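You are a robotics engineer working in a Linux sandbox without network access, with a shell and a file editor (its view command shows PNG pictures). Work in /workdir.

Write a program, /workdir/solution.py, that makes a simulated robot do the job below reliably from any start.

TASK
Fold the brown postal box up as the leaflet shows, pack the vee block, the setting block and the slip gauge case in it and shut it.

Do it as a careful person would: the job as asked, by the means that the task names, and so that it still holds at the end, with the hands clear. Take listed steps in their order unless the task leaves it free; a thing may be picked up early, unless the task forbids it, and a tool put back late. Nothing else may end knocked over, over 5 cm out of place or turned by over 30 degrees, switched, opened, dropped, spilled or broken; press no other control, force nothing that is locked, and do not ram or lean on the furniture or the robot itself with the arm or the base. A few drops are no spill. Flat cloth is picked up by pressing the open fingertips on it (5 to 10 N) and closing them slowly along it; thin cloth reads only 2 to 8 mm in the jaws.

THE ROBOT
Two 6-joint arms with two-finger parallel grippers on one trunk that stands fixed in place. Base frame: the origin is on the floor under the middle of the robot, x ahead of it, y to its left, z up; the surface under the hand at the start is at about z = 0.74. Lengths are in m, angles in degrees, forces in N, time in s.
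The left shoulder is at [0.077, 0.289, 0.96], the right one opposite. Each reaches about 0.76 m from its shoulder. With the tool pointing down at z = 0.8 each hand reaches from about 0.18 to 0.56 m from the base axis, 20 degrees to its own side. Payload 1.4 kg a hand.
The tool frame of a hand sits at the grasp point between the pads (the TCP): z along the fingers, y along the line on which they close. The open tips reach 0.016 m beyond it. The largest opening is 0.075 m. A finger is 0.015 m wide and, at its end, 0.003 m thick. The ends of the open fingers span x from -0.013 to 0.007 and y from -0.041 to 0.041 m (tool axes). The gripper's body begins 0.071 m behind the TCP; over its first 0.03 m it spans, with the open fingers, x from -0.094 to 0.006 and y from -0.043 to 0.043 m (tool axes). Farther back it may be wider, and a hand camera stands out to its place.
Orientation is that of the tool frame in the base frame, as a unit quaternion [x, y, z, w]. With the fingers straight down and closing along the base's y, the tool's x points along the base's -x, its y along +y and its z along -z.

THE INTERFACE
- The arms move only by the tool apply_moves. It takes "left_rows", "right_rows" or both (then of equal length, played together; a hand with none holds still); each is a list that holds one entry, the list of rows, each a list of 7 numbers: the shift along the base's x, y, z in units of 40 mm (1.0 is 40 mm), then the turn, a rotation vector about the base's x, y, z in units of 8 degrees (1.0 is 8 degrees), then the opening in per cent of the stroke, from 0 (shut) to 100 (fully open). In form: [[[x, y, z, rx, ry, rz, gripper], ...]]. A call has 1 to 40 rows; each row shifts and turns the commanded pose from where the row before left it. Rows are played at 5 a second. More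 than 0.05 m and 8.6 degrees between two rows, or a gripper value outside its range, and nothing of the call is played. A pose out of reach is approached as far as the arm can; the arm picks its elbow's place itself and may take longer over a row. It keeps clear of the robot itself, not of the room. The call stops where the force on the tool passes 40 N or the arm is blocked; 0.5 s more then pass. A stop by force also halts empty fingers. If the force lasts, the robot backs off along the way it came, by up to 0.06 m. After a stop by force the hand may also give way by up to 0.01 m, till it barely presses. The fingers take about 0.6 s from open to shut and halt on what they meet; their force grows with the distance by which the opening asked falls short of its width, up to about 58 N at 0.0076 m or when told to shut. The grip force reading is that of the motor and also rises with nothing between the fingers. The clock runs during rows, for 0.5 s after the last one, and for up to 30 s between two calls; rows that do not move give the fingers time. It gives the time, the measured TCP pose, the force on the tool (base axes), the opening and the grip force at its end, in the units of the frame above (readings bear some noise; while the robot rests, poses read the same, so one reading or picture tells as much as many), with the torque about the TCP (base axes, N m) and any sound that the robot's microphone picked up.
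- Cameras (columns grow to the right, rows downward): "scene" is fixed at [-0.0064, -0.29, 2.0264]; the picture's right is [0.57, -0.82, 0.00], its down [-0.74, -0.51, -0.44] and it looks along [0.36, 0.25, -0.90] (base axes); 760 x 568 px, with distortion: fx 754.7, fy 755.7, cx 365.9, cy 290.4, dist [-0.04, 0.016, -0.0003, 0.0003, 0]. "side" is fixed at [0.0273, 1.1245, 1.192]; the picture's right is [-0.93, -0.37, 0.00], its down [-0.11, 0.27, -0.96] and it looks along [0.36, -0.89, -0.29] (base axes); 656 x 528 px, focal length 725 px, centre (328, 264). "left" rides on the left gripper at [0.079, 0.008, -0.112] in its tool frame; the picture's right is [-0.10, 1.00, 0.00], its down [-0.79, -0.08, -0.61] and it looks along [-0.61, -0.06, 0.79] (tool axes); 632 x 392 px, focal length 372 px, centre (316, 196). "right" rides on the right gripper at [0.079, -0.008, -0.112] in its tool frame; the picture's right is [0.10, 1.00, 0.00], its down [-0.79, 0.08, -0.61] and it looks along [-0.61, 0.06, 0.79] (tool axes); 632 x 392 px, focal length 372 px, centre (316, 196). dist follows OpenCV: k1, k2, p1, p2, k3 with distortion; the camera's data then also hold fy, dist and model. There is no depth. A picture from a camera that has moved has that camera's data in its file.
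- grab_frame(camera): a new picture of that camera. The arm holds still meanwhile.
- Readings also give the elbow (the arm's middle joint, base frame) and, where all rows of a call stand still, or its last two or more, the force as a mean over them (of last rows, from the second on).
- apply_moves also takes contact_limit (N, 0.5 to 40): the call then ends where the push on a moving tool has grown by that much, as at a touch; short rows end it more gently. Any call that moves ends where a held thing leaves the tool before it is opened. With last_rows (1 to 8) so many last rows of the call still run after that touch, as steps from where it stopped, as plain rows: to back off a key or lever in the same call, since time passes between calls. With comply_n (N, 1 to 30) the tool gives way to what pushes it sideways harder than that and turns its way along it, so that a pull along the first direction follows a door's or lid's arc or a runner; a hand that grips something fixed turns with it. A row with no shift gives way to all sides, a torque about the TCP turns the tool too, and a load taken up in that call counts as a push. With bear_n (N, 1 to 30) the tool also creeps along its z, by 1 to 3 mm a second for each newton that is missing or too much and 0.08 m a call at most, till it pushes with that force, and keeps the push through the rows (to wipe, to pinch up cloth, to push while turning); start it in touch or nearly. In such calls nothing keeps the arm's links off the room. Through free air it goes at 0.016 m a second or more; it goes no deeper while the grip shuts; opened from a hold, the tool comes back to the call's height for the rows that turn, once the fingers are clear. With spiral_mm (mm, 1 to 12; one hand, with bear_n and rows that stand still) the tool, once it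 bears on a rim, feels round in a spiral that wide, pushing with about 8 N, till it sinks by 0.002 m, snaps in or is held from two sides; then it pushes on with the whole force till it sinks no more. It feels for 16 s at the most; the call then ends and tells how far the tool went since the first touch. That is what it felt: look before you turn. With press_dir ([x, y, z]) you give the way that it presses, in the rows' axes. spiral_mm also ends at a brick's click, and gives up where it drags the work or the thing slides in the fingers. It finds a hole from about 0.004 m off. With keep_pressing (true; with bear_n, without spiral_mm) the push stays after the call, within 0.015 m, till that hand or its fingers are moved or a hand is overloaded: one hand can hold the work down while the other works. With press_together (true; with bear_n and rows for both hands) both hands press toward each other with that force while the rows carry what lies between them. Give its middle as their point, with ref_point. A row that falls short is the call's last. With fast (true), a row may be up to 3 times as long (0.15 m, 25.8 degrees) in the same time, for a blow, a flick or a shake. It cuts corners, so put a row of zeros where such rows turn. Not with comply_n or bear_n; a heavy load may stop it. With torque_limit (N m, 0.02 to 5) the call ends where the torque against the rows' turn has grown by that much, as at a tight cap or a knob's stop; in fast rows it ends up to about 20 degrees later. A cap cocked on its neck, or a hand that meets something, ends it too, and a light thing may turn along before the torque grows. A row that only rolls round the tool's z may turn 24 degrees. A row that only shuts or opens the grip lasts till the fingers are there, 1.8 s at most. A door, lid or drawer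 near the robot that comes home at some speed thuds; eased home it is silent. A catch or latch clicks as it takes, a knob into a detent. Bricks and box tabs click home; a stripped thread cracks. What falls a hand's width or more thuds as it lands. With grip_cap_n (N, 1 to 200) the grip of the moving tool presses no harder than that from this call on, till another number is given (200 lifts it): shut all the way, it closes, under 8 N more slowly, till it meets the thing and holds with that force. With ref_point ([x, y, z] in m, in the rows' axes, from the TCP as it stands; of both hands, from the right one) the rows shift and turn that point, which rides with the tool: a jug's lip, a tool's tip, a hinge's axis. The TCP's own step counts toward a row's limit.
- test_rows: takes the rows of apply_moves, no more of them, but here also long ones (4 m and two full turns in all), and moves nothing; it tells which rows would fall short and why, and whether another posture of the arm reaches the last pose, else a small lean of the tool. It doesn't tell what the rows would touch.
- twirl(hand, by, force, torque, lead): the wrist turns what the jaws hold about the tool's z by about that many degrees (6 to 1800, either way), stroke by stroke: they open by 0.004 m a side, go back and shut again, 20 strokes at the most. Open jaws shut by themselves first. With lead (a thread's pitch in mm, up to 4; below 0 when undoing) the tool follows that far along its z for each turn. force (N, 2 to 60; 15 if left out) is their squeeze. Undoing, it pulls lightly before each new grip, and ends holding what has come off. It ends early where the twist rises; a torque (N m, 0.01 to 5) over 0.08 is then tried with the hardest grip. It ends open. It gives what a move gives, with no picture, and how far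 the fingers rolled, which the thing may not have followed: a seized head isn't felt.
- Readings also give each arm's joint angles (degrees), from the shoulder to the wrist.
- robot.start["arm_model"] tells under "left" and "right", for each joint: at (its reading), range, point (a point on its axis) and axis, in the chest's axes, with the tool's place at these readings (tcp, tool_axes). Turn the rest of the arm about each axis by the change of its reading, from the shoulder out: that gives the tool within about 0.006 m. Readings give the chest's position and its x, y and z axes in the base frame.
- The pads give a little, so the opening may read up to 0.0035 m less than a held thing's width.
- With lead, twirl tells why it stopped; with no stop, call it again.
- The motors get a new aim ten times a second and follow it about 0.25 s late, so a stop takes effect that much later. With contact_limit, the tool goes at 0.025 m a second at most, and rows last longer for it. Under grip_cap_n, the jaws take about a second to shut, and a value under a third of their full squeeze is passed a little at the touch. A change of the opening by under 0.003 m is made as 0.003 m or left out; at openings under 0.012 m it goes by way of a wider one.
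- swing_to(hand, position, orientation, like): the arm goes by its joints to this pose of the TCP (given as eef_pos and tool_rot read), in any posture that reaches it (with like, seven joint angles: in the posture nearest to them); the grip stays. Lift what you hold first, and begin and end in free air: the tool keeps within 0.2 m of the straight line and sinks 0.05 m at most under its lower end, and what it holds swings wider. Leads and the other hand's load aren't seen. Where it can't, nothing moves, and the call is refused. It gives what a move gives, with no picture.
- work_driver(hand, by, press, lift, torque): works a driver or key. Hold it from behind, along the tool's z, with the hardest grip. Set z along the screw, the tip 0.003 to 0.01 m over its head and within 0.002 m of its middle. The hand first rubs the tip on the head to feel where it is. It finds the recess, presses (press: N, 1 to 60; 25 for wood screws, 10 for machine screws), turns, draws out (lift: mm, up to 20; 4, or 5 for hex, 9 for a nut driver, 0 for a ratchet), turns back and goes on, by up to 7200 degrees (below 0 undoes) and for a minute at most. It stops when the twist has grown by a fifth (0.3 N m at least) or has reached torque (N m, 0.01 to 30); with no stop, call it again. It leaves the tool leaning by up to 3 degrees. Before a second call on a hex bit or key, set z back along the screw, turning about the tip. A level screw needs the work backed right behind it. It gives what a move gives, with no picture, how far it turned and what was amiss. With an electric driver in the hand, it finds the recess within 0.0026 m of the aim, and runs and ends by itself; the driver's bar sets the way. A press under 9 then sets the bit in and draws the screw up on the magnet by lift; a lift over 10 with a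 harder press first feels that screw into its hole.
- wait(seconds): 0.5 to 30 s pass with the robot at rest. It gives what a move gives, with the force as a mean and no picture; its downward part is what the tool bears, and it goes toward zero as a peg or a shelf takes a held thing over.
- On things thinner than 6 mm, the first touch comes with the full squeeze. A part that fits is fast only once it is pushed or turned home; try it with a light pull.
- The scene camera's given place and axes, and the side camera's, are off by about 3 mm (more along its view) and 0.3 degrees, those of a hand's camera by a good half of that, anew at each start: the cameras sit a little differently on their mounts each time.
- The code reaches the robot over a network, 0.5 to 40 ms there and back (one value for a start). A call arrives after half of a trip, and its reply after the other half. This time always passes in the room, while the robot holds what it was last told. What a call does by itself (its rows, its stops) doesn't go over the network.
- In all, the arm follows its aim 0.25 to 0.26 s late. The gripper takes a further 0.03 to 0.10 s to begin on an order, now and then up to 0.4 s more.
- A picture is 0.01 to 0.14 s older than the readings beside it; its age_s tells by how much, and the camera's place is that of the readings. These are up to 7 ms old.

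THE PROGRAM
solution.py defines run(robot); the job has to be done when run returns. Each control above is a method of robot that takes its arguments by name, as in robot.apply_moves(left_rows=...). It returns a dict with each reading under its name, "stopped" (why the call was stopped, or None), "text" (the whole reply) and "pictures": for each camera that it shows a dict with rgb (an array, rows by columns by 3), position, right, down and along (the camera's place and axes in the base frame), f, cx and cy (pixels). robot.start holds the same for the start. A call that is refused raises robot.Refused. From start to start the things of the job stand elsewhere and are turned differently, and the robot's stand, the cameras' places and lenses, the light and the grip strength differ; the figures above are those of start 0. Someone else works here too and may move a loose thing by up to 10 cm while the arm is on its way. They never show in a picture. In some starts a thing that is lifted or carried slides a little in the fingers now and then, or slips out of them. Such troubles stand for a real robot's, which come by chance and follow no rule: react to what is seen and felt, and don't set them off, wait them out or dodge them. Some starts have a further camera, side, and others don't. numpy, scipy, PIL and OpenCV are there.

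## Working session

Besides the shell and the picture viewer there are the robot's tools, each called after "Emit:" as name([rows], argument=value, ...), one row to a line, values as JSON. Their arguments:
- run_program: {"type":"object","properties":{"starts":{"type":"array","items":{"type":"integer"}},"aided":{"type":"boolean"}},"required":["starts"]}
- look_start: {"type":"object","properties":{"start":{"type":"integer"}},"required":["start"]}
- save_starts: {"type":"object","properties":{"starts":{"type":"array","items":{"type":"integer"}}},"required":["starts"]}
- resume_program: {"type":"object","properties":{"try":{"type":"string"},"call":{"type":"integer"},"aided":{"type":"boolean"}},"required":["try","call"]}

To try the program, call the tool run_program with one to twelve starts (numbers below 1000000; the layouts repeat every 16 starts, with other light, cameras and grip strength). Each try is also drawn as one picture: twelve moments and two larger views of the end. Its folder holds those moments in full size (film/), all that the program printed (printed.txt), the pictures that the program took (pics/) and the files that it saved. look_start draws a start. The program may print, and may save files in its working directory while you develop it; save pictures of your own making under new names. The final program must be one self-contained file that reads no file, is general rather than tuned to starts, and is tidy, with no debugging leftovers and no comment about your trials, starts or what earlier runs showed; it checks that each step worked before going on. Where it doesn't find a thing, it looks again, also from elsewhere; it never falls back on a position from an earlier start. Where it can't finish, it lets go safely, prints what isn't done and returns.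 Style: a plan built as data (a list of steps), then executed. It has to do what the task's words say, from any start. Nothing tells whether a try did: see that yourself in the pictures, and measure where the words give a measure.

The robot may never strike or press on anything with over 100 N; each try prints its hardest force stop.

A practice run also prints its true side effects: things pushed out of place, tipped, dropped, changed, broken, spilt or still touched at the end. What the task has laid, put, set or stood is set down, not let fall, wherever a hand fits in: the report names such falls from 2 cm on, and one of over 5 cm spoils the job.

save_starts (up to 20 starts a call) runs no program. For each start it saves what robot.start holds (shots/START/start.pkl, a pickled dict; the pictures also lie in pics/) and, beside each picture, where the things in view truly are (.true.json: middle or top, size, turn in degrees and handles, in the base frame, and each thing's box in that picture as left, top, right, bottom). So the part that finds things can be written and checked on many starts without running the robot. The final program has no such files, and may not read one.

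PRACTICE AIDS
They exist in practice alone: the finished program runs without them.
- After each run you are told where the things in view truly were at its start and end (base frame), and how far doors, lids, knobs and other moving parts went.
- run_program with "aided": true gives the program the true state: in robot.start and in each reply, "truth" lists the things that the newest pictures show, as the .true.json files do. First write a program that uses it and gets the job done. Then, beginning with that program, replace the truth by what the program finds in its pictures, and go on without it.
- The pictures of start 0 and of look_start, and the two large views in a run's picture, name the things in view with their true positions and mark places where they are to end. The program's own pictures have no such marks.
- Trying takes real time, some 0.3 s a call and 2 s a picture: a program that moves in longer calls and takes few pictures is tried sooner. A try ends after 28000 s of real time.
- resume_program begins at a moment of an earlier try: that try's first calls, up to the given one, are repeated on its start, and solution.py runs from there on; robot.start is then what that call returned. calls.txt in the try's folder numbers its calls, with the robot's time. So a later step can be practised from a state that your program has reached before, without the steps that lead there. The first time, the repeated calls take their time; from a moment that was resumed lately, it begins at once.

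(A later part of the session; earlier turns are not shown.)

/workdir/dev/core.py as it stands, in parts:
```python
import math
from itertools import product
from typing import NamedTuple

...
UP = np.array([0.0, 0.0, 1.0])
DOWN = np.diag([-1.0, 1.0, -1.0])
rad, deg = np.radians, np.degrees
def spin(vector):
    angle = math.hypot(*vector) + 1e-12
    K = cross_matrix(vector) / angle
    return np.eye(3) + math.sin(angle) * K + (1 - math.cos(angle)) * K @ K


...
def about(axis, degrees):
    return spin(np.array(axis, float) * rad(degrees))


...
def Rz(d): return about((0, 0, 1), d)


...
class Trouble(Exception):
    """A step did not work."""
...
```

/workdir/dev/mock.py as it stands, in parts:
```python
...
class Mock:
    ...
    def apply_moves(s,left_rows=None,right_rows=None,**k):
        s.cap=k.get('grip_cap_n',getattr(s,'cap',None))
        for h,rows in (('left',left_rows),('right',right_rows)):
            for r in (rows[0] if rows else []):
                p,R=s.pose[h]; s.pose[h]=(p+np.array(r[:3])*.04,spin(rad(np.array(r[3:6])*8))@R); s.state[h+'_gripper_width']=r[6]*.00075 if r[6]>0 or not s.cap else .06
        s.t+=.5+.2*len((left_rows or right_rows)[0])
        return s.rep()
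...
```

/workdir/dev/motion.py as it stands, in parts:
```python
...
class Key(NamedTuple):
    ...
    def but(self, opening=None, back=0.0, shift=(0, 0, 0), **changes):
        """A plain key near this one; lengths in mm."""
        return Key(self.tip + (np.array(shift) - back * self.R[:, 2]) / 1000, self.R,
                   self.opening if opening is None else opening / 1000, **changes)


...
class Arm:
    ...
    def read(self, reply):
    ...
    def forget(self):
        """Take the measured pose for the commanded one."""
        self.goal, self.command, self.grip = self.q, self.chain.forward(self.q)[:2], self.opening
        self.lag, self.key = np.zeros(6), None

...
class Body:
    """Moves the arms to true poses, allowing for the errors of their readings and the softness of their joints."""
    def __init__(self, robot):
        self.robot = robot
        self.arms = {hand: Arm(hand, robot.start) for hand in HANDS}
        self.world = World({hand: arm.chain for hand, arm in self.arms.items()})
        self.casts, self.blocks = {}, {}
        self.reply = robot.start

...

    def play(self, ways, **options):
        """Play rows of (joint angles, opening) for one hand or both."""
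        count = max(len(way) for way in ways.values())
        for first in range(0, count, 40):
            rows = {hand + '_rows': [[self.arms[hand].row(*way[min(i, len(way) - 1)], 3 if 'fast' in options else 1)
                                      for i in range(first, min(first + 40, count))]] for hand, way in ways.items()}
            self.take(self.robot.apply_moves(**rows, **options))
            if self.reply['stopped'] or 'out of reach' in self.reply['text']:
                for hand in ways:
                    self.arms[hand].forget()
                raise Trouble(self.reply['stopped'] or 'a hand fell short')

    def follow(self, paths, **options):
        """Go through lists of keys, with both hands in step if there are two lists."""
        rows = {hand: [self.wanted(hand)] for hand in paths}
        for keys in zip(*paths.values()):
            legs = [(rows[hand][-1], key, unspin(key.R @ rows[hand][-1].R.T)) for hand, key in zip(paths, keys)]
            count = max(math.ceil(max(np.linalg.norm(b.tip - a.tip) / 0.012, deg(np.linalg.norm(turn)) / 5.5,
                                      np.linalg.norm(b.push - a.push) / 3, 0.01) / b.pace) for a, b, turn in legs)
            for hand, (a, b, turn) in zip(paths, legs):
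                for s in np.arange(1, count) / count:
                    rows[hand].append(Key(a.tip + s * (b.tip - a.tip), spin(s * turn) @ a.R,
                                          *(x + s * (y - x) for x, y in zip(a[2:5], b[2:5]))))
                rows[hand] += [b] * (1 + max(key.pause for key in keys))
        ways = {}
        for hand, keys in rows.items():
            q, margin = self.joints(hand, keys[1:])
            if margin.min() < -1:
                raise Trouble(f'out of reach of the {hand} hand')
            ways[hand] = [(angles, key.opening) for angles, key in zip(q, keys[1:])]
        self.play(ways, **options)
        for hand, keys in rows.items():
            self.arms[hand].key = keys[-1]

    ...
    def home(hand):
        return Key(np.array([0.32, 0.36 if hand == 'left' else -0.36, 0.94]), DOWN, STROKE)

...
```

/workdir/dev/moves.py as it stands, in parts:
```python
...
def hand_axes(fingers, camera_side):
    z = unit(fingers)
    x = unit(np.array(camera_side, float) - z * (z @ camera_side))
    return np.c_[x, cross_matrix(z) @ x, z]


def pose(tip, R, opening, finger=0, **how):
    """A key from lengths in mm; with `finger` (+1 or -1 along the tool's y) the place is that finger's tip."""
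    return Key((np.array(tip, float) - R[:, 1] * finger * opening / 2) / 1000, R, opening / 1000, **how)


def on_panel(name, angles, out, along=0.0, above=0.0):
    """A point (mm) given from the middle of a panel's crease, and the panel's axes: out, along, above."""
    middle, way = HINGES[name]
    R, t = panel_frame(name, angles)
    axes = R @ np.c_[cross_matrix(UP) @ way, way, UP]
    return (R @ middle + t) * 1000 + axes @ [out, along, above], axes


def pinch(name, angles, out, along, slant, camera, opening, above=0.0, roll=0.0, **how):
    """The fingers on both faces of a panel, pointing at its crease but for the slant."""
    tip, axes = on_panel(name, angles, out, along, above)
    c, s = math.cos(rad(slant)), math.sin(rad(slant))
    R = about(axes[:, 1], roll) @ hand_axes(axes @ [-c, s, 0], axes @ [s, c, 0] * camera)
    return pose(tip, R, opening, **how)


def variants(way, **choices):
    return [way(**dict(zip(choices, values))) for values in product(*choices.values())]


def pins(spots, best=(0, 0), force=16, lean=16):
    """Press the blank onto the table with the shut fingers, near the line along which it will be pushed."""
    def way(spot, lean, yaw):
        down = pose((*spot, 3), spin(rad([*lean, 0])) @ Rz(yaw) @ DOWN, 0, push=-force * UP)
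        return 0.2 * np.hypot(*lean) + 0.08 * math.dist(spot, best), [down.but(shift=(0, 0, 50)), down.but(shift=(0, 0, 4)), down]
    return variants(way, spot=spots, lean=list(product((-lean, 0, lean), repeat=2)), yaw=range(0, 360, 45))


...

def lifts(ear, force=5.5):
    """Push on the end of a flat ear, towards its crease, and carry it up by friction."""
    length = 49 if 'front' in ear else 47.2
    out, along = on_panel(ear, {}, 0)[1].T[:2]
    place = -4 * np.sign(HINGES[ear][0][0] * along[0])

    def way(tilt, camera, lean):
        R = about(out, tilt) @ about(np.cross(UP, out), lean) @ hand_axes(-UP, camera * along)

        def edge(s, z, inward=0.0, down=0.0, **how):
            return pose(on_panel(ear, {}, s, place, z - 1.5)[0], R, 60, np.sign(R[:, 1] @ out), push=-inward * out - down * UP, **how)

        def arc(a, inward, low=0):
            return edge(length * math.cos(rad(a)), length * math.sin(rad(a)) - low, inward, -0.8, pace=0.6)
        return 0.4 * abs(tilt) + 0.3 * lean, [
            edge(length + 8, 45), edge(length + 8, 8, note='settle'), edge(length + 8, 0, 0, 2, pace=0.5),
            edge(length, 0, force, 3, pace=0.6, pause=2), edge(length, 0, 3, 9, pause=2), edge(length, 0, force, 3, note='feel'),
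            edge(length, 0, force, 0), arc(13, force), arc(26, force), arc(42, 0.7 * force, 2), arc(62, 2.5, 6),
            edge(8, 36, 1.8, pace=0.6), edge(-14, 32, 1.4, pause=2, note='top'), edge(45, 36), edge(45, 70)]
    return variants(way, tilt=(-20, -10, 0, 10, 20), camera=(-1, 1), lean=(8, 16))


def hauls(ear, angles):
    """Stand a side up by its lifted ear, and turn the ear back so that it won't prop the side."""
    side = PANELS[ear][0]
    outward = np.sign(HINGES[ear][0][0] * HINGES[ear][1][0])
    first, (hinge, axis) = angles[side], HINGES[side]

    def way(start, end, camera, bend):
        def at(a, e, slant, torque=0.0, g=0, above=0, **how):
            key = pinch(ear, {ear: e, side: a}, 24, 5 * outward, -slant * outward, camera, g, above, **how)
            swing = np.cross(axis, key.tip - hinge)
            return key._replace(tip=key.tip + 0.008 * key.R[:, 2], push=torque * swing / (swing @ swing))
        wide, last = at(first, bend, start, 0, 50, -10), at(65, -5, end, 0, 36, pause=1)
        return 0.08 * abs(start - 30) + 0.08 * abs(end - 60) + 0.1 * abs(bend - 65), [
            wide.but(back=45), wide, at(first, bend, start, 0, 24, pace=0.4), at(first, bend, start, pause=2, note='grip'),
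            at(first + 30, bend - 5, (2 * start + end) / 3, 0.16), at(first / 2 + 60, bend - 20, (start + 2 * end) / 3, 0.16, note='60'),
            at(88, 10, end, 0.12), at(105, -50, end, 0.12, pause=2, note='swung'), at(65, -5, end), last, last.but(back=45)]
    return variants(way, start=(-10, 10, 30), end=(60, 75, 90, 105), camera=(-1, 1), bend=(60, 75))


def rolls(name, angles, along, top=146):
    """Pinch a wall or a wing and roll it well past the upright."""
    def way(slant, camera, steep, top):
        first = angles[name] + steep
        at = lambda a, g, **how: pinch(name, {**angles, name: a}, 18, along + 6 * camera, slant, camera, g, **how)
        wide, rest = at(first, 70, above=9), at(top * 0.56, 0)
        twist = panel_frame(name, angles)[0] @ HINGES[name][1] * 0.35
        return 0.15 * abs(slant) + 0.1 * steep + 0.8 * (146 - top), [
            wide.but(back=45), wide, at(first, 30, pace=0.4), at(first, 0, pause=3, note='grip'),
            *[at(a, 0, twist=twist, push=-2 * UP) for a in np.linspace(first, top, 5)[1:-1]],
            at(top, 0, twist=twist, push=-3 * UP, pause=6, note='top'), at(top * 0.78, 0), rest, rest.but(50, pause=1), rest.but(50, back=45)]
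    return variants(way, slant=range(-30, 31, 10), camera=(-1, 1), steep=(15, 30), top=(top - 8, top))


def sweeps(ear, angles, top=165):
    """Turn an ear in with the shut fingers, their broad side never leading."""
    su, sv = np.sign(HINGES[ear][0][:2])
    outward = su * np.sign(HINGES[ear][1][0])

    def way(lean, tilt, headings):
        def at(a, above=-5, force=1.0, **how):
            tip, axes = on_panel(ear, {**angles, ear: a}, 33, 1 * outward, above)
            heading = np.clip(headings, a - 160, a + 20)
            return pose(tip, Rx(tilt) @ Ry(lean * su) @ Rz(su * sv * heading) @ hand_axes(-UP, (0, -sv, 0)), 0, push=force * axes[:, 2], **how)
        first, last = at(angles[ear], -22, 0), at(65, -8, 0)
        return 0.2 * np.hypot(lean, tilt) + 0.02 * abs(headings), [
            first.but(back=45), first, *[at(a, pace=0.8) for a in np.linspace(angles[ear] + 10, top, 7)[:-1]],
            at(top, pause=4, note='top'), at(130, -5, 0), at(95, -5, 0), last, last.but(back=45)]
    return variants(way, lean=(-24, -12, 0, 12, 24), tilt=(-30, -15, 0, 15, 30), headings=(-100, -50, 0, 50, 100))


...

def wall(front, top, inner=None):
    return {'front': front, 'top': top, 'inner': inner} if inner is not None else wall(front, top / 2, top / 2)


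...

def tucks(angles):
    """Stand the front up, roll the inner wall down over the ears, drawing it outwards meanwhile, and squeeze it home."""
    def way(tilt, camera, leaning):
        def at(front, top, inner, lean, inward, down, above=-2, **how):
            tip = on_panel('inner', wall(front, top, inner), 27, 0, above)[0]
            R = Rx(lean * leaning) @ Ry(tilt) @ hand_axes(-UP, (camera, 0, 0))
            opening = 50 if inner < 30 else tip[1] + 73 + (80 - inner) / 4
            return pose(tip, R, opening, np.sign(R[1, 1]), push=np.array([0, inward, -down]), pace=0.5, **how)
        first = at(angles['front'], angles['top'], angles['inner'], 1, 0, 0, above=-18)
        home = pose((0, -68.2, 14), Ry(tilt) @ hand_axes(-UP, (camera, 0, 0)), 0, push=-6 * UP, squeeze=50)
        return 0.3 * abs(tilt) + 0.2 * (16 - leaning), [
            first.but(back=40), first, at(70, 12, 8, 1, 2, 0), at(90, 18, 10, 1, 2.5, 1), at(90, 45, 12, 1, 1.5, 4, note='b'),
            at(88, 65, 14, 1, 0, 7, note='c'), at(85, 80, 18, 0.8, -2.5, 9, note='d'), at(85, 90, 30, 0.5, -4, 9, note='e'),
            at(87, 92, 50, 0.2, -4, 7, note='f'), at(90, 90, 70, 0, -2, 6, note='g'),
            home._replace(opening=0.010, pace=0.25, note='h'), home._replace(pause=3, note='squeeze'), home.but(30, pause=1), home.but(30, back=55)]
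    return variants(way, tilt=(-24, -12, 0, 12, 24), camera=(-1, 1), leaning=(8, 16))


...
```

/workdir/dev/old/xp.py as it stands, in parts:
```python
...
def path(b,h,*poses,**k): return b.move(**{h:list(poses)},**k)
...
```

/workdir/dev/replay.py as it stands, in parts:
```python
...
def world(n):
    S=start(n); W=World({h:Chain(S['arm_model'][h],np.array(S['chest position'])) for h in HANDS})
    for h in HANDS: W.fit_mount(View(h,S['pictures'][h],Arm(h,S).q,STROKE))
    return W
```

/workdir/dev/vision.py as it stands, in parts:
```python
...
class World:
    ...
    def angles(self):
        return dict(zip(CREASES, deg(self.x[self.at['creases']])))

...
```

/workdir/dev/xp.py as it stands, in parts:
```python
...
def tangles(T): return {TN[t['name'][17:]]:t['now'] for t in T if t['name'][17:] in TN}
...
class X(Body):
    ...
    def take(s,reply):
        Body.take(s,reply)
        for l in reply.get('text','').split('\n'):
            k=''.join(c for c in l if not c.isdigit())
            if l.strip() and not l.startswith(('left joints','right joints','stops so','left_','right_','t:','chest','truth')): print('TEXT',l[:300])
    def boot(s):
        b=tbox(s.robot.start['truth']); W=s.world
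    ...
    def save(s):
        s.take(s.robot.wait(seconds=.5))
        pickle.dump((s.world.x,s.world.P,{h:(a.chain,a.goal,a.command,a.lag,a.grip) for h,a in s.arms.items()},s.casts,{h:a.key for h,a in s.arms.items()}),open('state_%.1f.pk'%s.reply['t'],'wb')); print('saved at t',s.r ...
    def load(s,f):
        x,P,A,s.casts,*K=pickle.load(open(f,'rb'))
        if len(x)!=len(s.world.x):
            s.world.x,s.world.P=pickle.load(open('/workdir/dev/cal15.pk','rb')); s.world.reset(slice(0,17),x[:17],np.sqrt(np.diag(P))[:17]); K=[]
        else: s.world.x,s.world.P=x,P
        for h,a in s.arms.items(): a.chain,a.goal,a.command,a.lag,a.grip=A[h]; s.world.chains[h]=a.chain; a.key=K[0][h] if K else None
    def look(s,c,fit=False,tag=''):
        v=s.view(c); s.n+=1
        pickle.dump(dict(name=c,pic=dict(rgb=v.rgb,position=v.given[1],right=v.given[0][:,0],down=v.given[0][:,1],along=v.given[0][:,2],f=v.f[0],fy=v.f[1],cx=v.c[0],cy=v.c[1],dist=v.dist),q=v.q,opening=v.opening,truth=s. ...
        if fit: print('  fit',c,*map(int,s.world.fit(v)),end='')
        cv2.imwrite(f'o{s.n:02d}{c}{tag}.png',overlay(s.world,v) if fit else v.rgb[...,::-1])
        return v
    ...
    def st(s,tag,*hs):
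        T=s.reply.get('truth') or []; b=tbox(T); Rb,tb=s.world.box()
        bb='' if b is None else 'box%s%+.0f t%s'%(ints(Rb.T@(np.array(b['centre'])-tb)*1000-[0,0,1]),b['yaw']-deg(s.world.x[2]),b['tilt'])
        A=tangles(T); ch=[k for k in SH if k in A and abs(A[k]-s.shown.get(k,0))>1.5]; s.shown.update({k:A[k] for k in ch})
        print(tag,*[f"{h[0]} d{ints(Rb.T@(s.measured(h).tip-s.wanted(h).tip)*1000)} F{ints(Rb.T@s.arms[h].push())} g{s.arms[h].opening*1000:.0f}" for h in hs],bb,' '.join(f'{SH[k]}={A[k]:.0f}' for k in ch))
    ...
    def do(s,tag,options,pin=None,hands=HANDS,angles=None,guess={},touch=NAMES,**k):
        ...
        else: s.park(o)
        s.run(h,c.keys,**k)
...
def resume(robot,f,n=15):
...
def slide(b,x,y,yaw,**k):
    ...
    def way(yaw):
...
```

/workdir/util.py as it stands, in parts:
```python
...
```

Emit:
resume_program(try="045_start15", call=144, aided=true)

```text
start 15: the program crashed; ended at 406 s after 39 calls; force stops 0; side effects: post box is still touched; post box inner is still touched; picture: runs/049_start15/film.png
truly, at the start (base frame, m): brown postal box middle [0.428, 0.008, 0.741], turned -45.0 degrees; vee block middle [0.608, -0.138, 0.752], turned -61.0 degrees; brown postal box inside top [0.429, 0.009, 0.743], turned -45.0 degrees; setting block middle [0.703, -0.279, 0.75], turned 60.0 degrees; slip gauge case middle [0.664, -0.053, 0.751], turned 60.0 degrees; brown postal box left side middle [0.357, 0.08, 0.741], turned to 0.0 degrees (shut 90.0, open 0.0); brown postal box left front ear middle [0.292, 0.015, 0.741], turned to 0.0 degrees (shut 90.0, open 0.0); brown postal box inner wall middle [0.332, -0.087, 0.741], turned to -0.0 degrees (shut 90.0, open 0.0); brown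 postal box right front ear middle [0.434, -0.128, 0.741], turned to 0.0 degrees (shut 90.0, open 0.0); brown postal box left back ear middle [0.422, 0.143, 0.741], turned to 0.0 degrees (shut 90.0, open 0.0); brown postal box wall top middle [0.348, -0.071, 0.741], turned to -0.0 degrees (shut 90.0, open 0.0); brown postal box front wall middle [0.364, -0.056, 0.741], turned to -0.0 degrees (shut 90.0, open 0.0); brown postal box back wall middle [0.493, 0.072, 0.741], turned to -0.0 degrees (shut 90.0, open 0.0); brown postal box right side middle [0.499, -0.063, 0.741], turned to 0.0 degrees (shut 90.0, open 0.0); brown postal box left lid wing middle [0.491, 0.199, 0.741], turned to 0.0 degrees (shut 90.0, open 0.0); brown postal box lid middle [0.554, 0.132, 0.741], turned to -0.0 degrees (shut 90.0, open 0.0)
truly, at the end (base frame, m): brown postal box middle [0.381, 0.117, 0.741], turned 5.0 degrees; vee block middle [0.608, -0.138, 0.752], turned -61.0 degrees; brown postal box inside top [0.381, 0.118, 0.743], turned 5.0 degrees; setting block middle [0.703, -0.279, 0.75], turned 60.0 degrees; slip gauge case middle [0.664, -0.053, 0.751], turned 60.0 degrees; brown postal box front wall middle [0.388, 0.045, 0.761], turned to 88.4 degrees (shut 90.0, open 0.0); brown postal box inner wall middle [0.387, 0.055, 0.763], turned to 91.4 degrees (shut 90.0, open 0.0); brown postal box wall top middle [0.388, 0.048, 0.78], turned to 76.6 degrees (shut 90.0, open 0.0); brown postal box left front ear middle [0.33, 0.043, 0.761], turned to 89.4 degrees (shut 90.0, open 0.0); brown postal box back wall middle [0.373, 0.207, 0.742], turned to 0.0 degrees (shut 90.0, open 0.0); brown postal box left back ear middle [0.313, 0.186, 0.761], turned to 69.6 degrees (shut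 90.0, open 0.0); brown postal box right front ear middle [0.446, 0.054, 0.761], turned to 89.4 degrees (shut 90.0, open 0.0); brown postal box right back ear middle [0.435, 0.199, 0.761], turned to 67.6 degrees (shut 90.0, open 0.0); brown postal box left side middle [0.3, 0.109, 0.761], turned to 89.3 degrees (shut 90.0, open 0.0); brown postal box right side middle [0.463, 0.124, 0.761], turned to 89.3 degrees (shut 90.0, open 0.0); brown postal box lid middle [0.365, 0.292, 0.742], turned to -0.1 degrees (shut 90.0, open 0.0)
truly, parts that move: brown postal box left side turns from 90 (shut) to 0 (open) degrees: 0 at the start, 0 to 89.3 on the way, 89.3 at the end; brown postal box left front ear turns from 90 (shut) to 0 (open) degrees: 0 at the start, 0 to 158.5 on the way, 89.4 at the end; brown postal box inner wall turns from 90 (shut) to 0 (open) degrees: -0 at the start, -0 to 91.4 on the way, 91.4 at the end; brown postal box right front ear turns from 90 (shut) to 0 (open) degrees: 0 at the start, 0 to 144.1 on the way, 89.4 at the end; brown postal box left back ear turns from 90 (shut) to 0 (open) degrees: 0 at the start, 0 to 69.8 on the way, 69.6 at the end; brown postal box wall top turns from 90 (shut) to 0 (open) degrees: -0 at the start, -0 to 93.6 on the way, 76.6 at the end; brown postal box front wall turns from 90 (shut) to 0 (open) degrees: -0 at the start, -0 to 92.9 on the way, 88.4 at the end; brown postal box back wall turns from 90 (shut) to 0 (open) degrees: -0 at the start, -0.4 to -0 on the way, 0 at the end
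r d(-5,-1,-1) F(0,-0,-4) g2 box(-1,2,2)+1 t1 fe-=158
 done box(-31,25,1)+22 t0 fe-=72
best twist left merit 113 joints
  fit left 47 77   corr (-0,0,-0)
 grip l d(0,2,-1) F(-0,-0,0) g2 box(2,2,1)-0 t0 fe+=85
 top l d(-0,1,-2) F(0,0,-4) g2 box(21,17,2)-15 t1 fe+=144
 done box(24,18,1)-15 t0 fe+=79
best raise right merit 105 joints 19 pin 16
  fit left 52 123   corr (0,-1,0)
 pinned l d(-7,4,-1) F(-1,-0,-21) g0 box(0,-1,0)-0 t0 
  fit right 52 93   corr (-0,0,-0)
 feel r d(-2,5,1) F(0,6,-3) g60 box(0,0,0)+0 t0 
 18 r d(-2,2,3) F(0,5,1) g60 box(0,0,0)+0 t0 s-=87 fr=19 tp=11 in=10
 55 r d(-2,9,4) F(-0,3,-0) g60 box(0,0,0)+0 t0 s-=82 s+=84 fe-=84 fe+=84 fr=63
 92 r d(-2,4,4) F(-0,3,-1) g60 box(0,0,0)+0 t0 fe-=99 fe+=102 fr=92 tp=14 in=11
 done box(0,0,1)+0 t0 fe-=83 fe+=80 fr=48 tp=1
saved at t 385.7
best tuck right merit 107 box 28 pin 16
  fit left 59 102   corr (1,-0,0)
 pinned l d(-7,5,-2) F(-1,0,-20) g0 box(0,-0,0)+0 t0 in=1
  fit right 30 93   corr (0,-1,-0)
 b r d(-6,-6,-2) F(1,2,-5) g51 box(0,-1,0)-0 t0 s+=82 fe-=108 fe+=112 fr=93 tp=36 in=12
 c r d(-6,-5,-4) F(0,0,-7) g51 box(0,-1,0)-0 t0 fe-=104 fe+=106 tp=61 in=14
 d r d(-6,-5,-1) F(1,-2,-10) g51 box(0,-1,0)-0 t0 fe+=104 tp=58 in=32
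 e r d(-6,-5,6) F(1,-3,-12) g43 box(0,-1,0)-0 t0 fe-=100 fe+=99 tp=54 in=53
 f r d(-8,-6,-14) F(-0,-4,-3) g33 box(0,-1,0)-0 t0 s-=89 s+=89 fe-=89 fe+=89 fr=88 tp=94 in=64
TEXT stopped in row 2 (right hand): the held thing left the tool; the commanded pose is now the measured one
Traceback (most recent call last):
  File "solution.py", line 8, in run
    b.do('tuck',tucks(A()),P,angles=wall(90,180)); b.look('scene'); b.save()
    ~~~~^^^^^^^^^^^^^^^^^^^^^^^^^^^^^^^^^^^^^^^^^
  File "/workdir/dev/xp.py", line 79, in do
    s.run(h,c.keys,**k)
    ~~~~~^^^^^^^^^^^^^^
  File "/workdir/dev/xp.py", line 65, in run
    s.follow({h:part},grip_cap_n=cap or k.squeeze); part=[]
    ~~~~~~~~^^^^^^^^^^^^^^^^^^^^^^^^^^^^^^^^^^^^^^
  File "/workdir/dev/motion.py", line 199, in follow
    self.play(ways, **options)
    ~~~~~~~~~^^^^^^^^^^^^^^^^^
  File "/workdir/dev/motion.py", line 179, in play
    raise Trouble(self.reply['stopped'] or 'a hand fell short')
core.Trouble: stopped in row 2 (right hand): the held thing left the tool; the commanded pose is now the measured one
```

```bash
cd /workdir
python3 - <<'EOF'
s=open('dev/motion.py').read()
a=s.index('    def play('); b=s.index('    def follow(')
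s=s[:a]+'''    def play(self, ways, **options):
        """Play rows of (joint angles, opening) for one hand or both."""
        count, first = max(len(way) for way in ways.values()), 0
        while first < count:
            rows = {hand + '_rows': [[self.arms[hand].row(*way[min(i, len(way) - 1)], 3 if 'fast' in options else 1)
                                      for i in range(first, min(first + 40, count))]] for hand, way in ways.items()}
            self.take(self.robot.apply_moves(**rows, **options))
            stopped = self.reply['stopped'] or ('a hand fell short' if 'out of reach' in self.reply['text'] else '')
            if stopped:
                for hand in ways:
                    self.arms[hand].forget()
                if self.load or 'left the tool' not in stopped:
                    raise Trouble(stopped)
            row = re.search(r'row (\\d+)', stopped)
            first += max(1, int(row[1])) if row else 40

'''+s[b:]
s=s.replace("self.casts, self.blocks = {}, {}","self.casts, self.blocks, self.load = {}, {}, None")
open('dev/motion.py','w').write(s)
s=open('dev/core.py').read(); s=s.replace("import math\n","import math\nimport re\n"); open('dev/core.py','w').write(s)
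s=open('dev/xp.py').read(); s=s.replace("def load(s,f)","def restore(s,f)").replace("b.load(","b.restore("); open('dev/xp.py','w').write(s)
EOF
cat > solution.py <<'EOF'
import sys; sys.path.insert(0,'/workdir/dev')
from xp import *
def run(robot):
    b=resume(robot,'049_start15/state_385.7.pk'); A=b.world.angles; b.st('start')
    P=pins(list(product((-20,0,20),(15,30,45))),best=(0,15),force=20,lean=22)
    b.do('tuck',tucks(A()),P,angles=wall(90,180)); b.look('scene'); b.save(); print(tangles(b.reply['truth']))
EOF
python3 dev/mock.py 15; grep wait runs/049_start15/calls.txt | tail -1
```

```text
best tuck right merit 107 box 28 pin 16
mock ok 28.1 16
172 385.7 s wait
```

Emit:
resume_program(try="049_start15", call=172, aided=true)

```text
start 15: the program ran to its end; ended at 417 s after 19 calls; force stops 0; side effects: none; picture: runs/050_start15/film.png
truly, at the start (base frame, m): brown postal box middle [0.428, 0.008, 0.741], turned -45.0 degrees; vee block middle [0.608, -0.138, 0.752], turned -61.0 degrees; brown postal box inside top [0.429, 0.009, 0.743], turned -45.0 degrees; setting block middle [0.703, -0.279, 0.75], turned 60.0 degrees; slip gauge case middle [0.664, -0.053, 0.751], turned 60.0 degrees; brown postal box left side middle [0.357, 0.08, 0.741], turned to 0.0 degrees (shut 90.0, open 0.0); brown postal box left front ear middle [0.292, 0.015, 0.741], turned to 0.0 degrees (shut 90.0, open 0.0); brown postal box inner wall middle [0.332, -0.087, 0.741], turned to -0.0 degrees (shut 90.0, open 0.0); brown postal box right front ear middle [0.434, -0.128, 0.741], turned to 0.0 degrees (shut 90.0, open 0.0); brown postal box left back ear middle [0.422, 0.143, 0.741], turned to 0.0 degrees (shut 90.0, open 0.0); brown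 postal box wall top middle [0.348, -0.071, 0.741], turned to -0.0 degrees (shut 90.0, open 0.0); brown postal box front wall middle [0.364, -0.056, 0.741], turned to -0.0 degrees (shut 90.0, open 0.0); brown postal box back wall middle [0.493, 0.072, 0.741], turned to -0.0 degrees (shut 90.0, open 0.0); brown postal box right side middle [0.499, -0.063, 0.741], turned to 0.0 degrees (shut 90.0, open 0.0); brown postal box left lid wing middle [0.491, 0.199, 0.741], turned to 0.0 degrees (shut 90.0, open 0.0); brown postal box lid middle [0.554, 0.132, 0.741], turned to -0.0 degrees (shut 90.0, open 0.0)
truly, at the end (base frame, m): brown postal box middle [0.381, 0.117, 0.742], turned 5.0 degrees; vee block middle [0.608, -0.138, 0.752], turned -61.0 degrees; brown postal box inside top [0.381, 0.118, 0.743], turned 5.0 degrees; setting block middle [0.703, -0.279, 0.75], turned 60.0 degrees; slip gauge case middle [0.664, -0.053, 0.751], turned 60.0 degrees; brown postal box back wall middle [0.373, 0.207, 0.742], turned to 0.0 degrees (shut 90.0, open 0.0); brown postal box left back ear middle [0.313, 0.186, 0.761], turned to 69.6 degrees (shut 90.0, open 0.0); brown postal box right back ear middle [0.436, 0.199, 0.761], turned to 67.6 degrees (shut 90.0, open 0.0); brown postal box left side middle [0.3, 0.109, 0.761], turned to 89.1 degrees (shut 90.0, open 0.0); brown postal box right side middle [0.463, 0.124, 0.761], turned to 89.0 degrees (shut 90.0, open 0.0); brown postal box inner wall middle [0.388, 0.041, 0.784], turned to 57.7 degrees (shut 90.0, open 0.0); brown postal box left front ear middle [0.33, 0.042, 0.761], turned to 86.1 degrees (shut 90.0, open 0.0); brown postal box front wall middle [0.389, 0.034, 0.757], turned to 52.0 degrees (shut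 90.0, open 0.0); brown postal box right front ear middle [0.446, 0.053, 0.761], turned to 86.0 degrees (shut 90.0, open 0.0); brown postal box wall top middle [0.39, 0.023, 0.775], turned to 50.9 degrees (shut 90.0, open 0.0); brown postal box lid middle [0.365, 0.292, 0.742], turned to -0.0 degrees (shut 90.0, open 0.0)
truly, parts that move: brown postal box left side turns from 90 (shut) to 0 (open) degrees: 0 at the start, 0 to 90 on the way, 89.1 at the end; brown postal box left front ear turns from 90 (shut) to 0 (open) degrees: 0 at the start, 0 to 158.5 on the way, 86.1 at the end; brown postal box inner wall turns from 90 (shut) to 0 (open) degrees: -0 at the start, -0 to 110.1 on the way, 57.7 at the end; brown postal box right front ear turns from 90 (shut) to 0 (open) degrees: 0 at the start, 0 to 144.1 on the way, 86 at the end; brown postal box left back ear turns from 90 (shut) to 0 (open) degrees: 0 at the start, 0 to 69.8 on the way, 69.6 at the end; brown postal box wall top turns from 90 (shut) to 0 (open) degrees: -0 at the start, -0 to 97.4 on the way, 50.9 at the end; brown postal box front wall turns from 90 (shut) to 0 (open) degrees: -0 at the start, -0 to 92.9 on the way, 52 at the end; brown postal box back wall turns from 90 (shut) to 0 (open) degrees: -0 at the start, -0.4 to -0 on the way, 0 at the end
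start box(0,0,1)+0 t0 s-=81 s+=83 fe-=83 fe+=80 be-=70 be+=68 fr=48
best tuck right merit 107 box 28 pin 16
  fit left 60 102   corr (1,-0,0)
 pinned l d(-7,5,-2) F(-1,0,-20) g0 box(0,-0,0)+0 t0 
  fit right 38 94   corr (-0,-1,-0)
 b r d(-6,-5,-2) F(1,2,-4) g51 box(0,-0,0)-0 t0 fe-=108 fe+=111 fr=93 tp=36 in=12
 c r d(-6,-4,-4) F(0,0,-6) g51 box(0,-0,0)-0 t0 fe-=103 fe+=105 tp=62 in=14
 d r d(-6,-5,-1) F(1,-2,-10) g51 box(0,-0,0)-0 t0 tp=60 in=31
 e r d(-6,-4,7) F(1,-3,-13) g43 box(0,-0,0)-0 t0 s-=83 fe-=102 fe+=103 in=42
 f r d(-8,-6,-13) F(-0,-5,-3) g33 box(0,-0,0)-0 t0 s-=90 s+=90 fe-=89 fe+=89 fr=88 tp=97 in=59
 g r d(-8,0,-7) F(1,-3,-4) g23 box(0,-0,0)-0 t0 
 h r d(-8,2,-5) F(0,-1,-5) g12 box(0,-0,0)-0 t0 tp=70 in=106
 squeeze r d(-8,1,-5) F(0,-1,-5) g8 box(0,-0,0)-0 t0 fr=90 in=110
 done box(0,-0,1)-0 t0 fe-=86 fe+=86 fr=52 tp=51 in=58
saved at t 417.0
{'back': 0.0, 'back ear-': 69.6, 'back ear+': 67.6, 'side-': 89.1, 'side+': 89.0, 'inner': 57.7, 'front ear-': 86.1, 'front': 52.0, 'front ear+': 86.0, 'top': 50.9, 'lid': -0.0}
```

```bash
cd /workdir && python3 - <<'EOF'
s=open('dev/moves.py').read()
a=s.index("            home._replace(opening=0.010"); b=s.index("    return variants(way, tilt=(-24, -12, 0, 12, 24), camera=(-1, 1), leaning")
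s=s[:a]+'''            home.but(14, pace=0.25, note='h'), home.but(14, back=12, pace=0.5, note='up'), home.but(0, back=12, pause=3, squeeze=12, note='shut'),
            home.but(0, back=12, push=-12 * UP, squeeze=12, pace=0.5, note='12'), home.but(0, back=6, push=-18 * UP, squeeze=12, pace=0.5, note='18'),
            home.but(0, push=-24 * UP, squeeze=12, pace=0.5, note='24'), home.but(12, push=-8 * UP, squeeze=12, note='ease'), home.but(30, pause=1), home.but(30, back=55)]
'''+s[b:]
s=s.replace(", note='b')",")").replace(", note='c')",")").replace(", note='d')",")")
open('dev/moves.py','w').write(s)
EOF
python3 dev/mock.py 15
```

```text
best tuck right merit 107 box 28 pin 16
mock ok 35.300000000000004 18
```

Emit:
resume_program(try="049_start15", call=172, aided=true)

```text
start 15: the program ran to its end; ended at 426 s after 21 calls; force stops 0; side effects: none; picture: runs/051_start15/film.png
truly, at the start (base frame, m): brown postal box middle [0.428, 0.008, 0.741], turned -45.0 degrees; vee block middle [0.608, -0.138, 0.752], turned -61.0 degrees; brown postal box inside top [0.429, 0.009, 0.743], turned -45.0 degrees; setting block middle [0.703, -0.279, 0.75], turned 60.0 degrees; slip gauge case middle [0.664, -0.053, 0.751], turned 60.0 degrees; brown postal box left side middle [0.357, 0.08, 0.741], turned to 0.0 degrees (shut 90.0, open 0.0); brown postal box left front ear middle [0.292, 0.015, 0.741], turned to 0.0 degrees (shut 90.0, open 0.0); brown postal box inner wall middle [0.332, -0.087, 0.741], turned to -0.0 degrees (shut 90.0, open 0.0); brown postal box right front ear middle [0.434, -0.128, 0.741], turned to 0.0 degrees (shut 90.0, open 0.0); brown postal box left back ear middle [0.422, 0.143, 0.741], turned to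 0.0 degrees (shut 90.0, open 0.0); brown postal box wall top middle [0.348, -0.071, 0.741], turned to -0.0 degrees (shut 90.0, open 0.0); brown postal box front wall middle [0.364, -0.056, 0.741], turned to -0.0 degrees (shut 90.0, open 0.0); brown postal box back wall middle [0.493, 0.072, 0.741], turned to -0.0 degrees (shut 90.0, open 0.0); brown postal box right side middle [0.499, -0.063, 0.741], turned to 0.0 degrees (shut 90.0, open 0.0); brown postal box left lid wing middle [0.491, 0.199, 0.741], turned to 0.0 degrees (shut 90.0, open 0.0); brown postal box lid middle [0.554, 0.132, 0.741], turned to -0.0 degrees (shut 90.0, open 0.0)
truly, at the end (base frame, m): brown postal box middle [0.381, 0.117, 0.742], turned 5.0 degrees; vee block middle [0.608, -0.138, 0.752], turned -61.0 degrees; brown postal box inside top [0.381, 0.118, 0.743], turned 5.0 degrees; setting block middle [0.703, -0.279, 0.75], turned 60.0 degrees; slip gauge case middle [0.664, -0.053, 0.751], turned 60.0 degrees; brown postal box back wall middle [0.373, 0.207, 0.742], turned to 0.0 degrees (shut 90.0, open 0.0); brown postal box left back ear middle [0.313, 0.187, 0.761], turned to 69.6 degrees (shut 90.0, open 0.0); brown postal box right back ear middle [0.435, 0.199, 0.761], turned to 67.6 degrees (shut 90.0, open 0.0); brown postal box right side middle [0.462, 0.124, 0.761], turned to 89.1 degrees (shut 90.0, open 0.0); brown postal box left side middle [0.3, 0.109, 0.761], turned to 89.1 degrees (shut 90.0, open 0.0); brown postal box wall top middle [0.387, 0.049, 0.78], turned to 77.3 degrees (shut 90.0, open 0.0); brown postal box inner wall middle [0.387, 0.052, 0.762], turned to 101.4 degrees (shut 90.0, open 0.0); brown postal box front wall middle [0.388, 0.045, 0.761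], turned to 89.4 degrees (shut 90.0, open 0.0); brown postal box right front ear middle [0.445, 0.054, 0.761], turned to 89.5 degrees (shut 90.0, open 0.0); brown postal box left front ear middle [0.329, 0.043, 0.761], turned to 89.5 degrees (shut 90.0, open 0.0); brown postal box lid middle [0.365, 0.292, 0.742], turned to -0.0 degrees (shut 90.0, open 0.0)
truly, parts that move: brown postal box left side turns from 90 (shut) to 0 (open) degrees: 0 at the start, 0 to 89.2 on the way, 89.1 at the end; brown postal box left front ear turns from 90 (shut) to 0 (open) degrees: 0 at the start, 0 to 99.9 on the way, 89.5 at the end; brown postal box inner wall turns from 90 (shut) to 0 (open) degrees: -0 at the start, -0 to 109.2 on the way, 101.4 at the end; brown postal box right front ear turns from 90 (shut) to 0 (open) degrees: 0 at the start, 0 to 101.5 on the way, 89.5 at the end; brown postal box left back ear turns from 90 (shut) to 0 (open) degrees: 0 at the start, 0 to 69.6 on the way, 69.6 at the end; brown postal box wall top turns from 90 (shut) to 0 (open) degrees: -0 at the start, -0 to 93 on the way, 77.3 at the end; brown postal box front wall turns from 90 (shut) to 0 (open) degrees: -0 at the start, -0 to 91.5 on the way, 89.4 at the end; brown postal box back wall turns from 90 (shut) to 0 (open) degrees: -0 at the start, -0 to -0 on the way, 0 at the end
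start box(0,0,1)+0 t0 s-=81 s+=83 fe-=83 fe+=80 be-=70 be+=68 fr=48
best tuck right merit 107 box 28 pin 16
  fit left 61 102   corr (1,-0,0)
 pinned l d(-7,5,-2) F(-1,0,-20) g0 box(0,-0,0)+0 t0 
  fit right 31 94   corr (0,-1,-0)
 e r d(-6,-5,6) F(1,-3,-12) g43 box(0,-1,0)-0 t0 s-=83 fe-=100 fe+=102 fr=92 tp=57 in=48
 f r d(-8,-7,-14) F(-0,-4,-3) g34 box(0,-1,0)-0 t0 s-=89 s+=89 fe-=89 fe+=89 fr=88 tp=93 in=66
 g r d(-8,-0,-12) F(0,-3,-2) g24 box(0,-1,0)-0 t0 
 h r d(-7,2,-9) F(1,-1,3) g15 box(0,-1,0)-0 t0 tp=72 in=99
 up r d(-6,3,-20) F(0,-1,7) g15 box(0,-1,0)-0 t0 
 shut r d(-6,0,-20) F(-0,-1,6) g9 box(0,-1,0)-0 t0 fr=90 in=109
 12 r d(-8,-2,-23) F(-1,-1,-4) g9 box(0,-1,0)-0 t0 in=107
 18 r d(-8,-2,-19) F(-1,-1,-12) g9 box(0,-1,0)-0 t0 tp=76 in=104
 24 r d(-11,-4,-15) F(-1,-1,-19) g9 box(0,-1,0)-0 t0 
 ease r d(-7,-2,-10) F(-0,-1,-5) g13 box(0,-1,0)-0 t0 in=101
 done box(0,-1,1)-0 t0 
saved at t 426.2
{'back': 0.0, 'back ear-': 69.6, 'back ear+': 67.6, 'side+': 89.1, 'side-': 89.1, 'top': 77.3, 'inner': 101.4, 'front': 89.4, 'front ear+': 89.5, 'front ear-': 89.5, 'lid': -0.0}
```

```bash
cd /workdir
python3 - <<'EOF'
s=open('dev/moves.py').read()
a=s.index('def lifts'); b=s.index('def hauls')
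s=s[:a]+'''def flicks(name, length, places, force, stages):
    """Push on the edge of a flat panel, towards its crease, and carry it up by friction through stages of
    (angles, distance from the crease, force)."""
    out, along = on_panel(name, {}, 0)[1].T[:2]

    def way(place, tilt, camera, lean):
        R = about(out, tilt) @ about(np.cross(UP, out), lean) @ hand_axes(-UP, camera * along)

        def at(angles, s, inward, down=-1.0, above=-1.5, **how):
            return pose(on_panel(name, angles, s, place, above)[0], R, 60, np.sign(R[:, 1] @ out), push=-inward * out - down * UP, **how)
        near, last = at({}, length + 8, 0, 2, pace=0.5), at(*stages[-1], pause=3, note='top')
        clear = at(*stages[-3][:2], 0, 0, -22)
        return 0.3 * abs(tilt) + 0.3 * lean + 0.05 * abs(place), [
            near.but(shift=45 * UP), near.but(shift=8 * UP, note='settle'), near, at({}, length, force, 3, pace=0.6, pause=2),
            at({}, length, 3, 9, pause=2), at({}, length, force, 3, note='feel'), at({}, length, force, 0),
            *[at(*stage, pace=0.6) for stage in stages[:-1]], last, clear, clear.but(shift=35 * UP)]
    return variants(way, place=places, tilt=(-24, -12, 0, 12, 24), camera=(-1, 1), lean=(8, 16))


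def lifts(ear):
    length, place = 49 if 'front' in ear else 47.2, -4 * np.sign(HINGES[ear][0][0] * HINGES[ear][1][0])
    return flicks(ear, length, [place], 5.5, [({ear: a}, length - inset, force) for a, inset, force in (
        (13, 0, 5.5), (26, 0, 5.5), (42, 1, 4), (60, 5, 2.5), (80, 11, 1.8), (112, 13, 1.4))])


def wall(front, top, inner):
    return {'front': front, 'top': top, 'inner': inner}


def raises():
    return flicks('inner', 35.6, (-12, 0, 12), 7, [(wall(front, bend, bend), out, force) for front, bend, out, force in (
        (8, 4, 35.6, 7), (18, 9, 35.6, 5.5), (35, 10, 35.6, 4.5), (52, 10, 33, 3.5), (72, 10, 28, 3.5), (90, 10, 22, 3.5))])


def ajar(angle, bend=0):
    """The back and the lid when the lid has come up that far from flat."""
    return {'back': min(angle - bend, 90), 'lid': max(angle - 90, bend)}


def hoists():
    return flicks('flap', 30.2, (-40, 0, 40), 4.5, [(ajar(angle, min(angle / 2, 11)), out, force) for angle, out, force in (
        (8, 30, 4.5), (20, 30, 4), (35, 29, 3), (50, 26, 2), (65, 20, 1.5), (85, 15, 1.3), (108, 12, 1.3))])


'''+s[b:]
a=s.index('def wall(front, top, inner=None)'); b=s.index('def tucks')
s=s[:a]+s[b:]
a=s.index('def rolls'); b=s.index('def sweeps')
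s=s[:a]+'''def rolls(name, angles):
    """Pinch a wing or the flap of the raised lid and roll it in."""
    now, upper = angles['back'] + angles['lid'], np.sign(HINGES[name][1][1])

    def way(along, slant, camera, early, first, last, top):
        at = lambda lid, a, g=0, **how: pinch(name, {**ajar(lid), name: a}, 19, along, slant, camera, g, squeeze=45, **how)
        start, rest = angles[name] + early, 0.6 * top - 7
        grip = at(first, start, pause=2, note='grip')
        loose = [grip.but(g, pace=0.7)._replace(tip=at(lid, angles[name]).tip) for lid, g in zip(np.linspace(now, first, 4), (60, 45, 30, 20))]
        free = at(max(min(last, 55), 20), rest, 36, pause=1)._replace(R=at(last, rest).R)
        return 0.1 * early + 0.15 * (140 - top) + 0.05 * abs(first - now), [
            loose[0].but(back=45), *loose, grip, *[at(*both) for both in np.linspace((first, start), (last, top), 5)[1:-1]],
            at(last, top, pause=3, note='top'), at(last, (top + rest) / 2), at(last, rest), at(last, rest, 20), free, free.but(back=45)]
    if name == 'flap':
        return variants(way, along=(-30, 0, 30), slant=(-30, -15, 0, 15, 30), camera=(-1, 1), early=(20, 35), first=[now],
                        last=(8, 25), top=(110, 125, 140))
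    return [option for lid in (60, 75, 90) for option in variants(
        way, along=[41 * upper], slant=-upper * np.array([60, 75, 90, 105]), camera=(-1, 1), early=(10, 25, 40), first=[lid], last=[lid],
        top=(120, 140))]


def squeezes(name, angles):
    """Take a rolled wing or flap and the lid between the jaws and squeeze them flat together."""
    now, upper = angles['back'] + angles['lid'], np.sign(HINGES[name][1][1])

    def way(along, slant, camera, first, last):
        def at(lid, a, spare=0.0, **how):
            half = rad(180 - a) / 2
            reach, side = (20, -1 * camera * upper) if upper else (24, 0)
            middle, axes = on_panel(name, {**ajar(lid), name: (180 + a) / 2}, reach * math.cos(half), along)
            c, s = math.cos(rad(slant)), math.sin(rad(slant))
            R = hand_axes(axes @ [c, s, 0], axes @ [-s, c, 0] * camera)
            return pose(middle, R, min(75, 2 * reach * math.sin(half) + spare), squeeze=45, **how)
        start = angles[name]
        wide, free = at(first, start, 75), at(55, 95, 75, pause=1)._replace(R=at(last, 125).R)
        behind = lambda lid: on_panel(name, {**ajar(lid), name: 180}, 22, along, 4)[0] / 1000
        rear = np.sign(wide.R[:, 1] @ (behind(first) - wide.tip))
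        lead = [pose(behind(lid) * 1000, wide.R, 75, rear) for lid in np.linspace(now - 6, first, 4)]
        return 0.1 * abs(abs(slant) - 90 * abs(upper)), [
            lead[0].but(back=45), *lead, at(first, start, 12, pace=0.5, note='wide'),
            *[at(*both, 6, pace=0.5, note=str(i)) for i, both in enumerate(np.linspace((first, start), (last, 172), 5)[1:-1])],
            at(last, 172, pause=4, note='top')._replace(opening=0), at(last, 125, 20), free, free.but(back=45)]
    if name == 'flap':
        return variants(way, along=(-30, 0, 30), slant=(-30, -15, 0, 15, 30), camera=(-1, 1), first=(115, 130), last=(75, 90, 105))
    return [option for lid in (60, 75, 90) for option in variants(
        way, along=[36 * upper], slant=-upper * np.array([45, 60, 75, 90]), camera=(-1, 1), first=[lid], last=[lid])]


def presses(spot, force, lean=15):
    """Press straight down on a place with the shut fingers."""
    def way(lean, yaw):
        down = pose(spot, spin(rad([*lean, 0])) @ Rz(yaw) @ DOWN, 0, push=-force * UP, pause=2, note='top')
        return 0.3 * np.hypot(*lean), [down.but(shift=45 * UP), down.but(shift=6 * UP, note='settle'), down.but(), down, down.but(), down.but(shift=45 * UP)]
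    return variants(way, lean=list(product((-lean, 0, lean), repeat=2)), yaw=(90, 270))


'''+s[b:]
open('dev/moves.py','w').write(s)
s=open('dev/xp.py').read()
s=s.replace("        Body.take(s,reply)\n","        Body.take(s,reply)\n        for m in re.findall(r'[^\\n]{0,30}(?:click|sound|thud|heard)[^\\n]{0,40}',reply.get('text','')): print('SOUND',m)\n")
open('dev/xp.py','w').write(s)
EOF
cat > solution.py <<'EOF'
import sys; sys.path.insert(0,'/workdir/dev')
from xp import *
def run(robot):
    b=resume(robot,'051_start15/state_426.2.pk'); A=b.world.angles; b.st('start')
    b.do('press',presses((0,-68,42),25))
    slide(b,.39,.05,0)
    P=pins(list(product((-30,0,30),(-35,-10))),best=(0,-10),force=14,lean=22)
    b.do('hoist',hoists(),P,guess=ajar(47)); b.save()
    for n in ('wing-','wing+','flap'):
        b.do('roll',rolls(n,A()),P if n!='flap' else None,guess={n:70},looks=('top',),angles=ajar(0))
        b.do('squeeze',squeezes(n,A()),P,guess={n:95},looks=('top',),angles=ajar(0)); b.save()
EOF
python3 dev/mock.py 15; grep wait runs/051_start15/calls.txt | tail -1
```

```text
best press left merit 116 joints
best slide left merit 116 joints
best hoist left merit 102 joints 19 pin 18
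best roll left merit 96 joints 4 pin 10
best squeeze left merit 116 joints 25 pin 18
best roll left merit 102 joints 8 pin 18
best squeeze left merit 111 joints 11 pin 12
best roll left merit 114 joints
best squeeze left merit 110 joints 31 pin 15
mock ok 194.10000000000002 78
193 426.2 s wait
```

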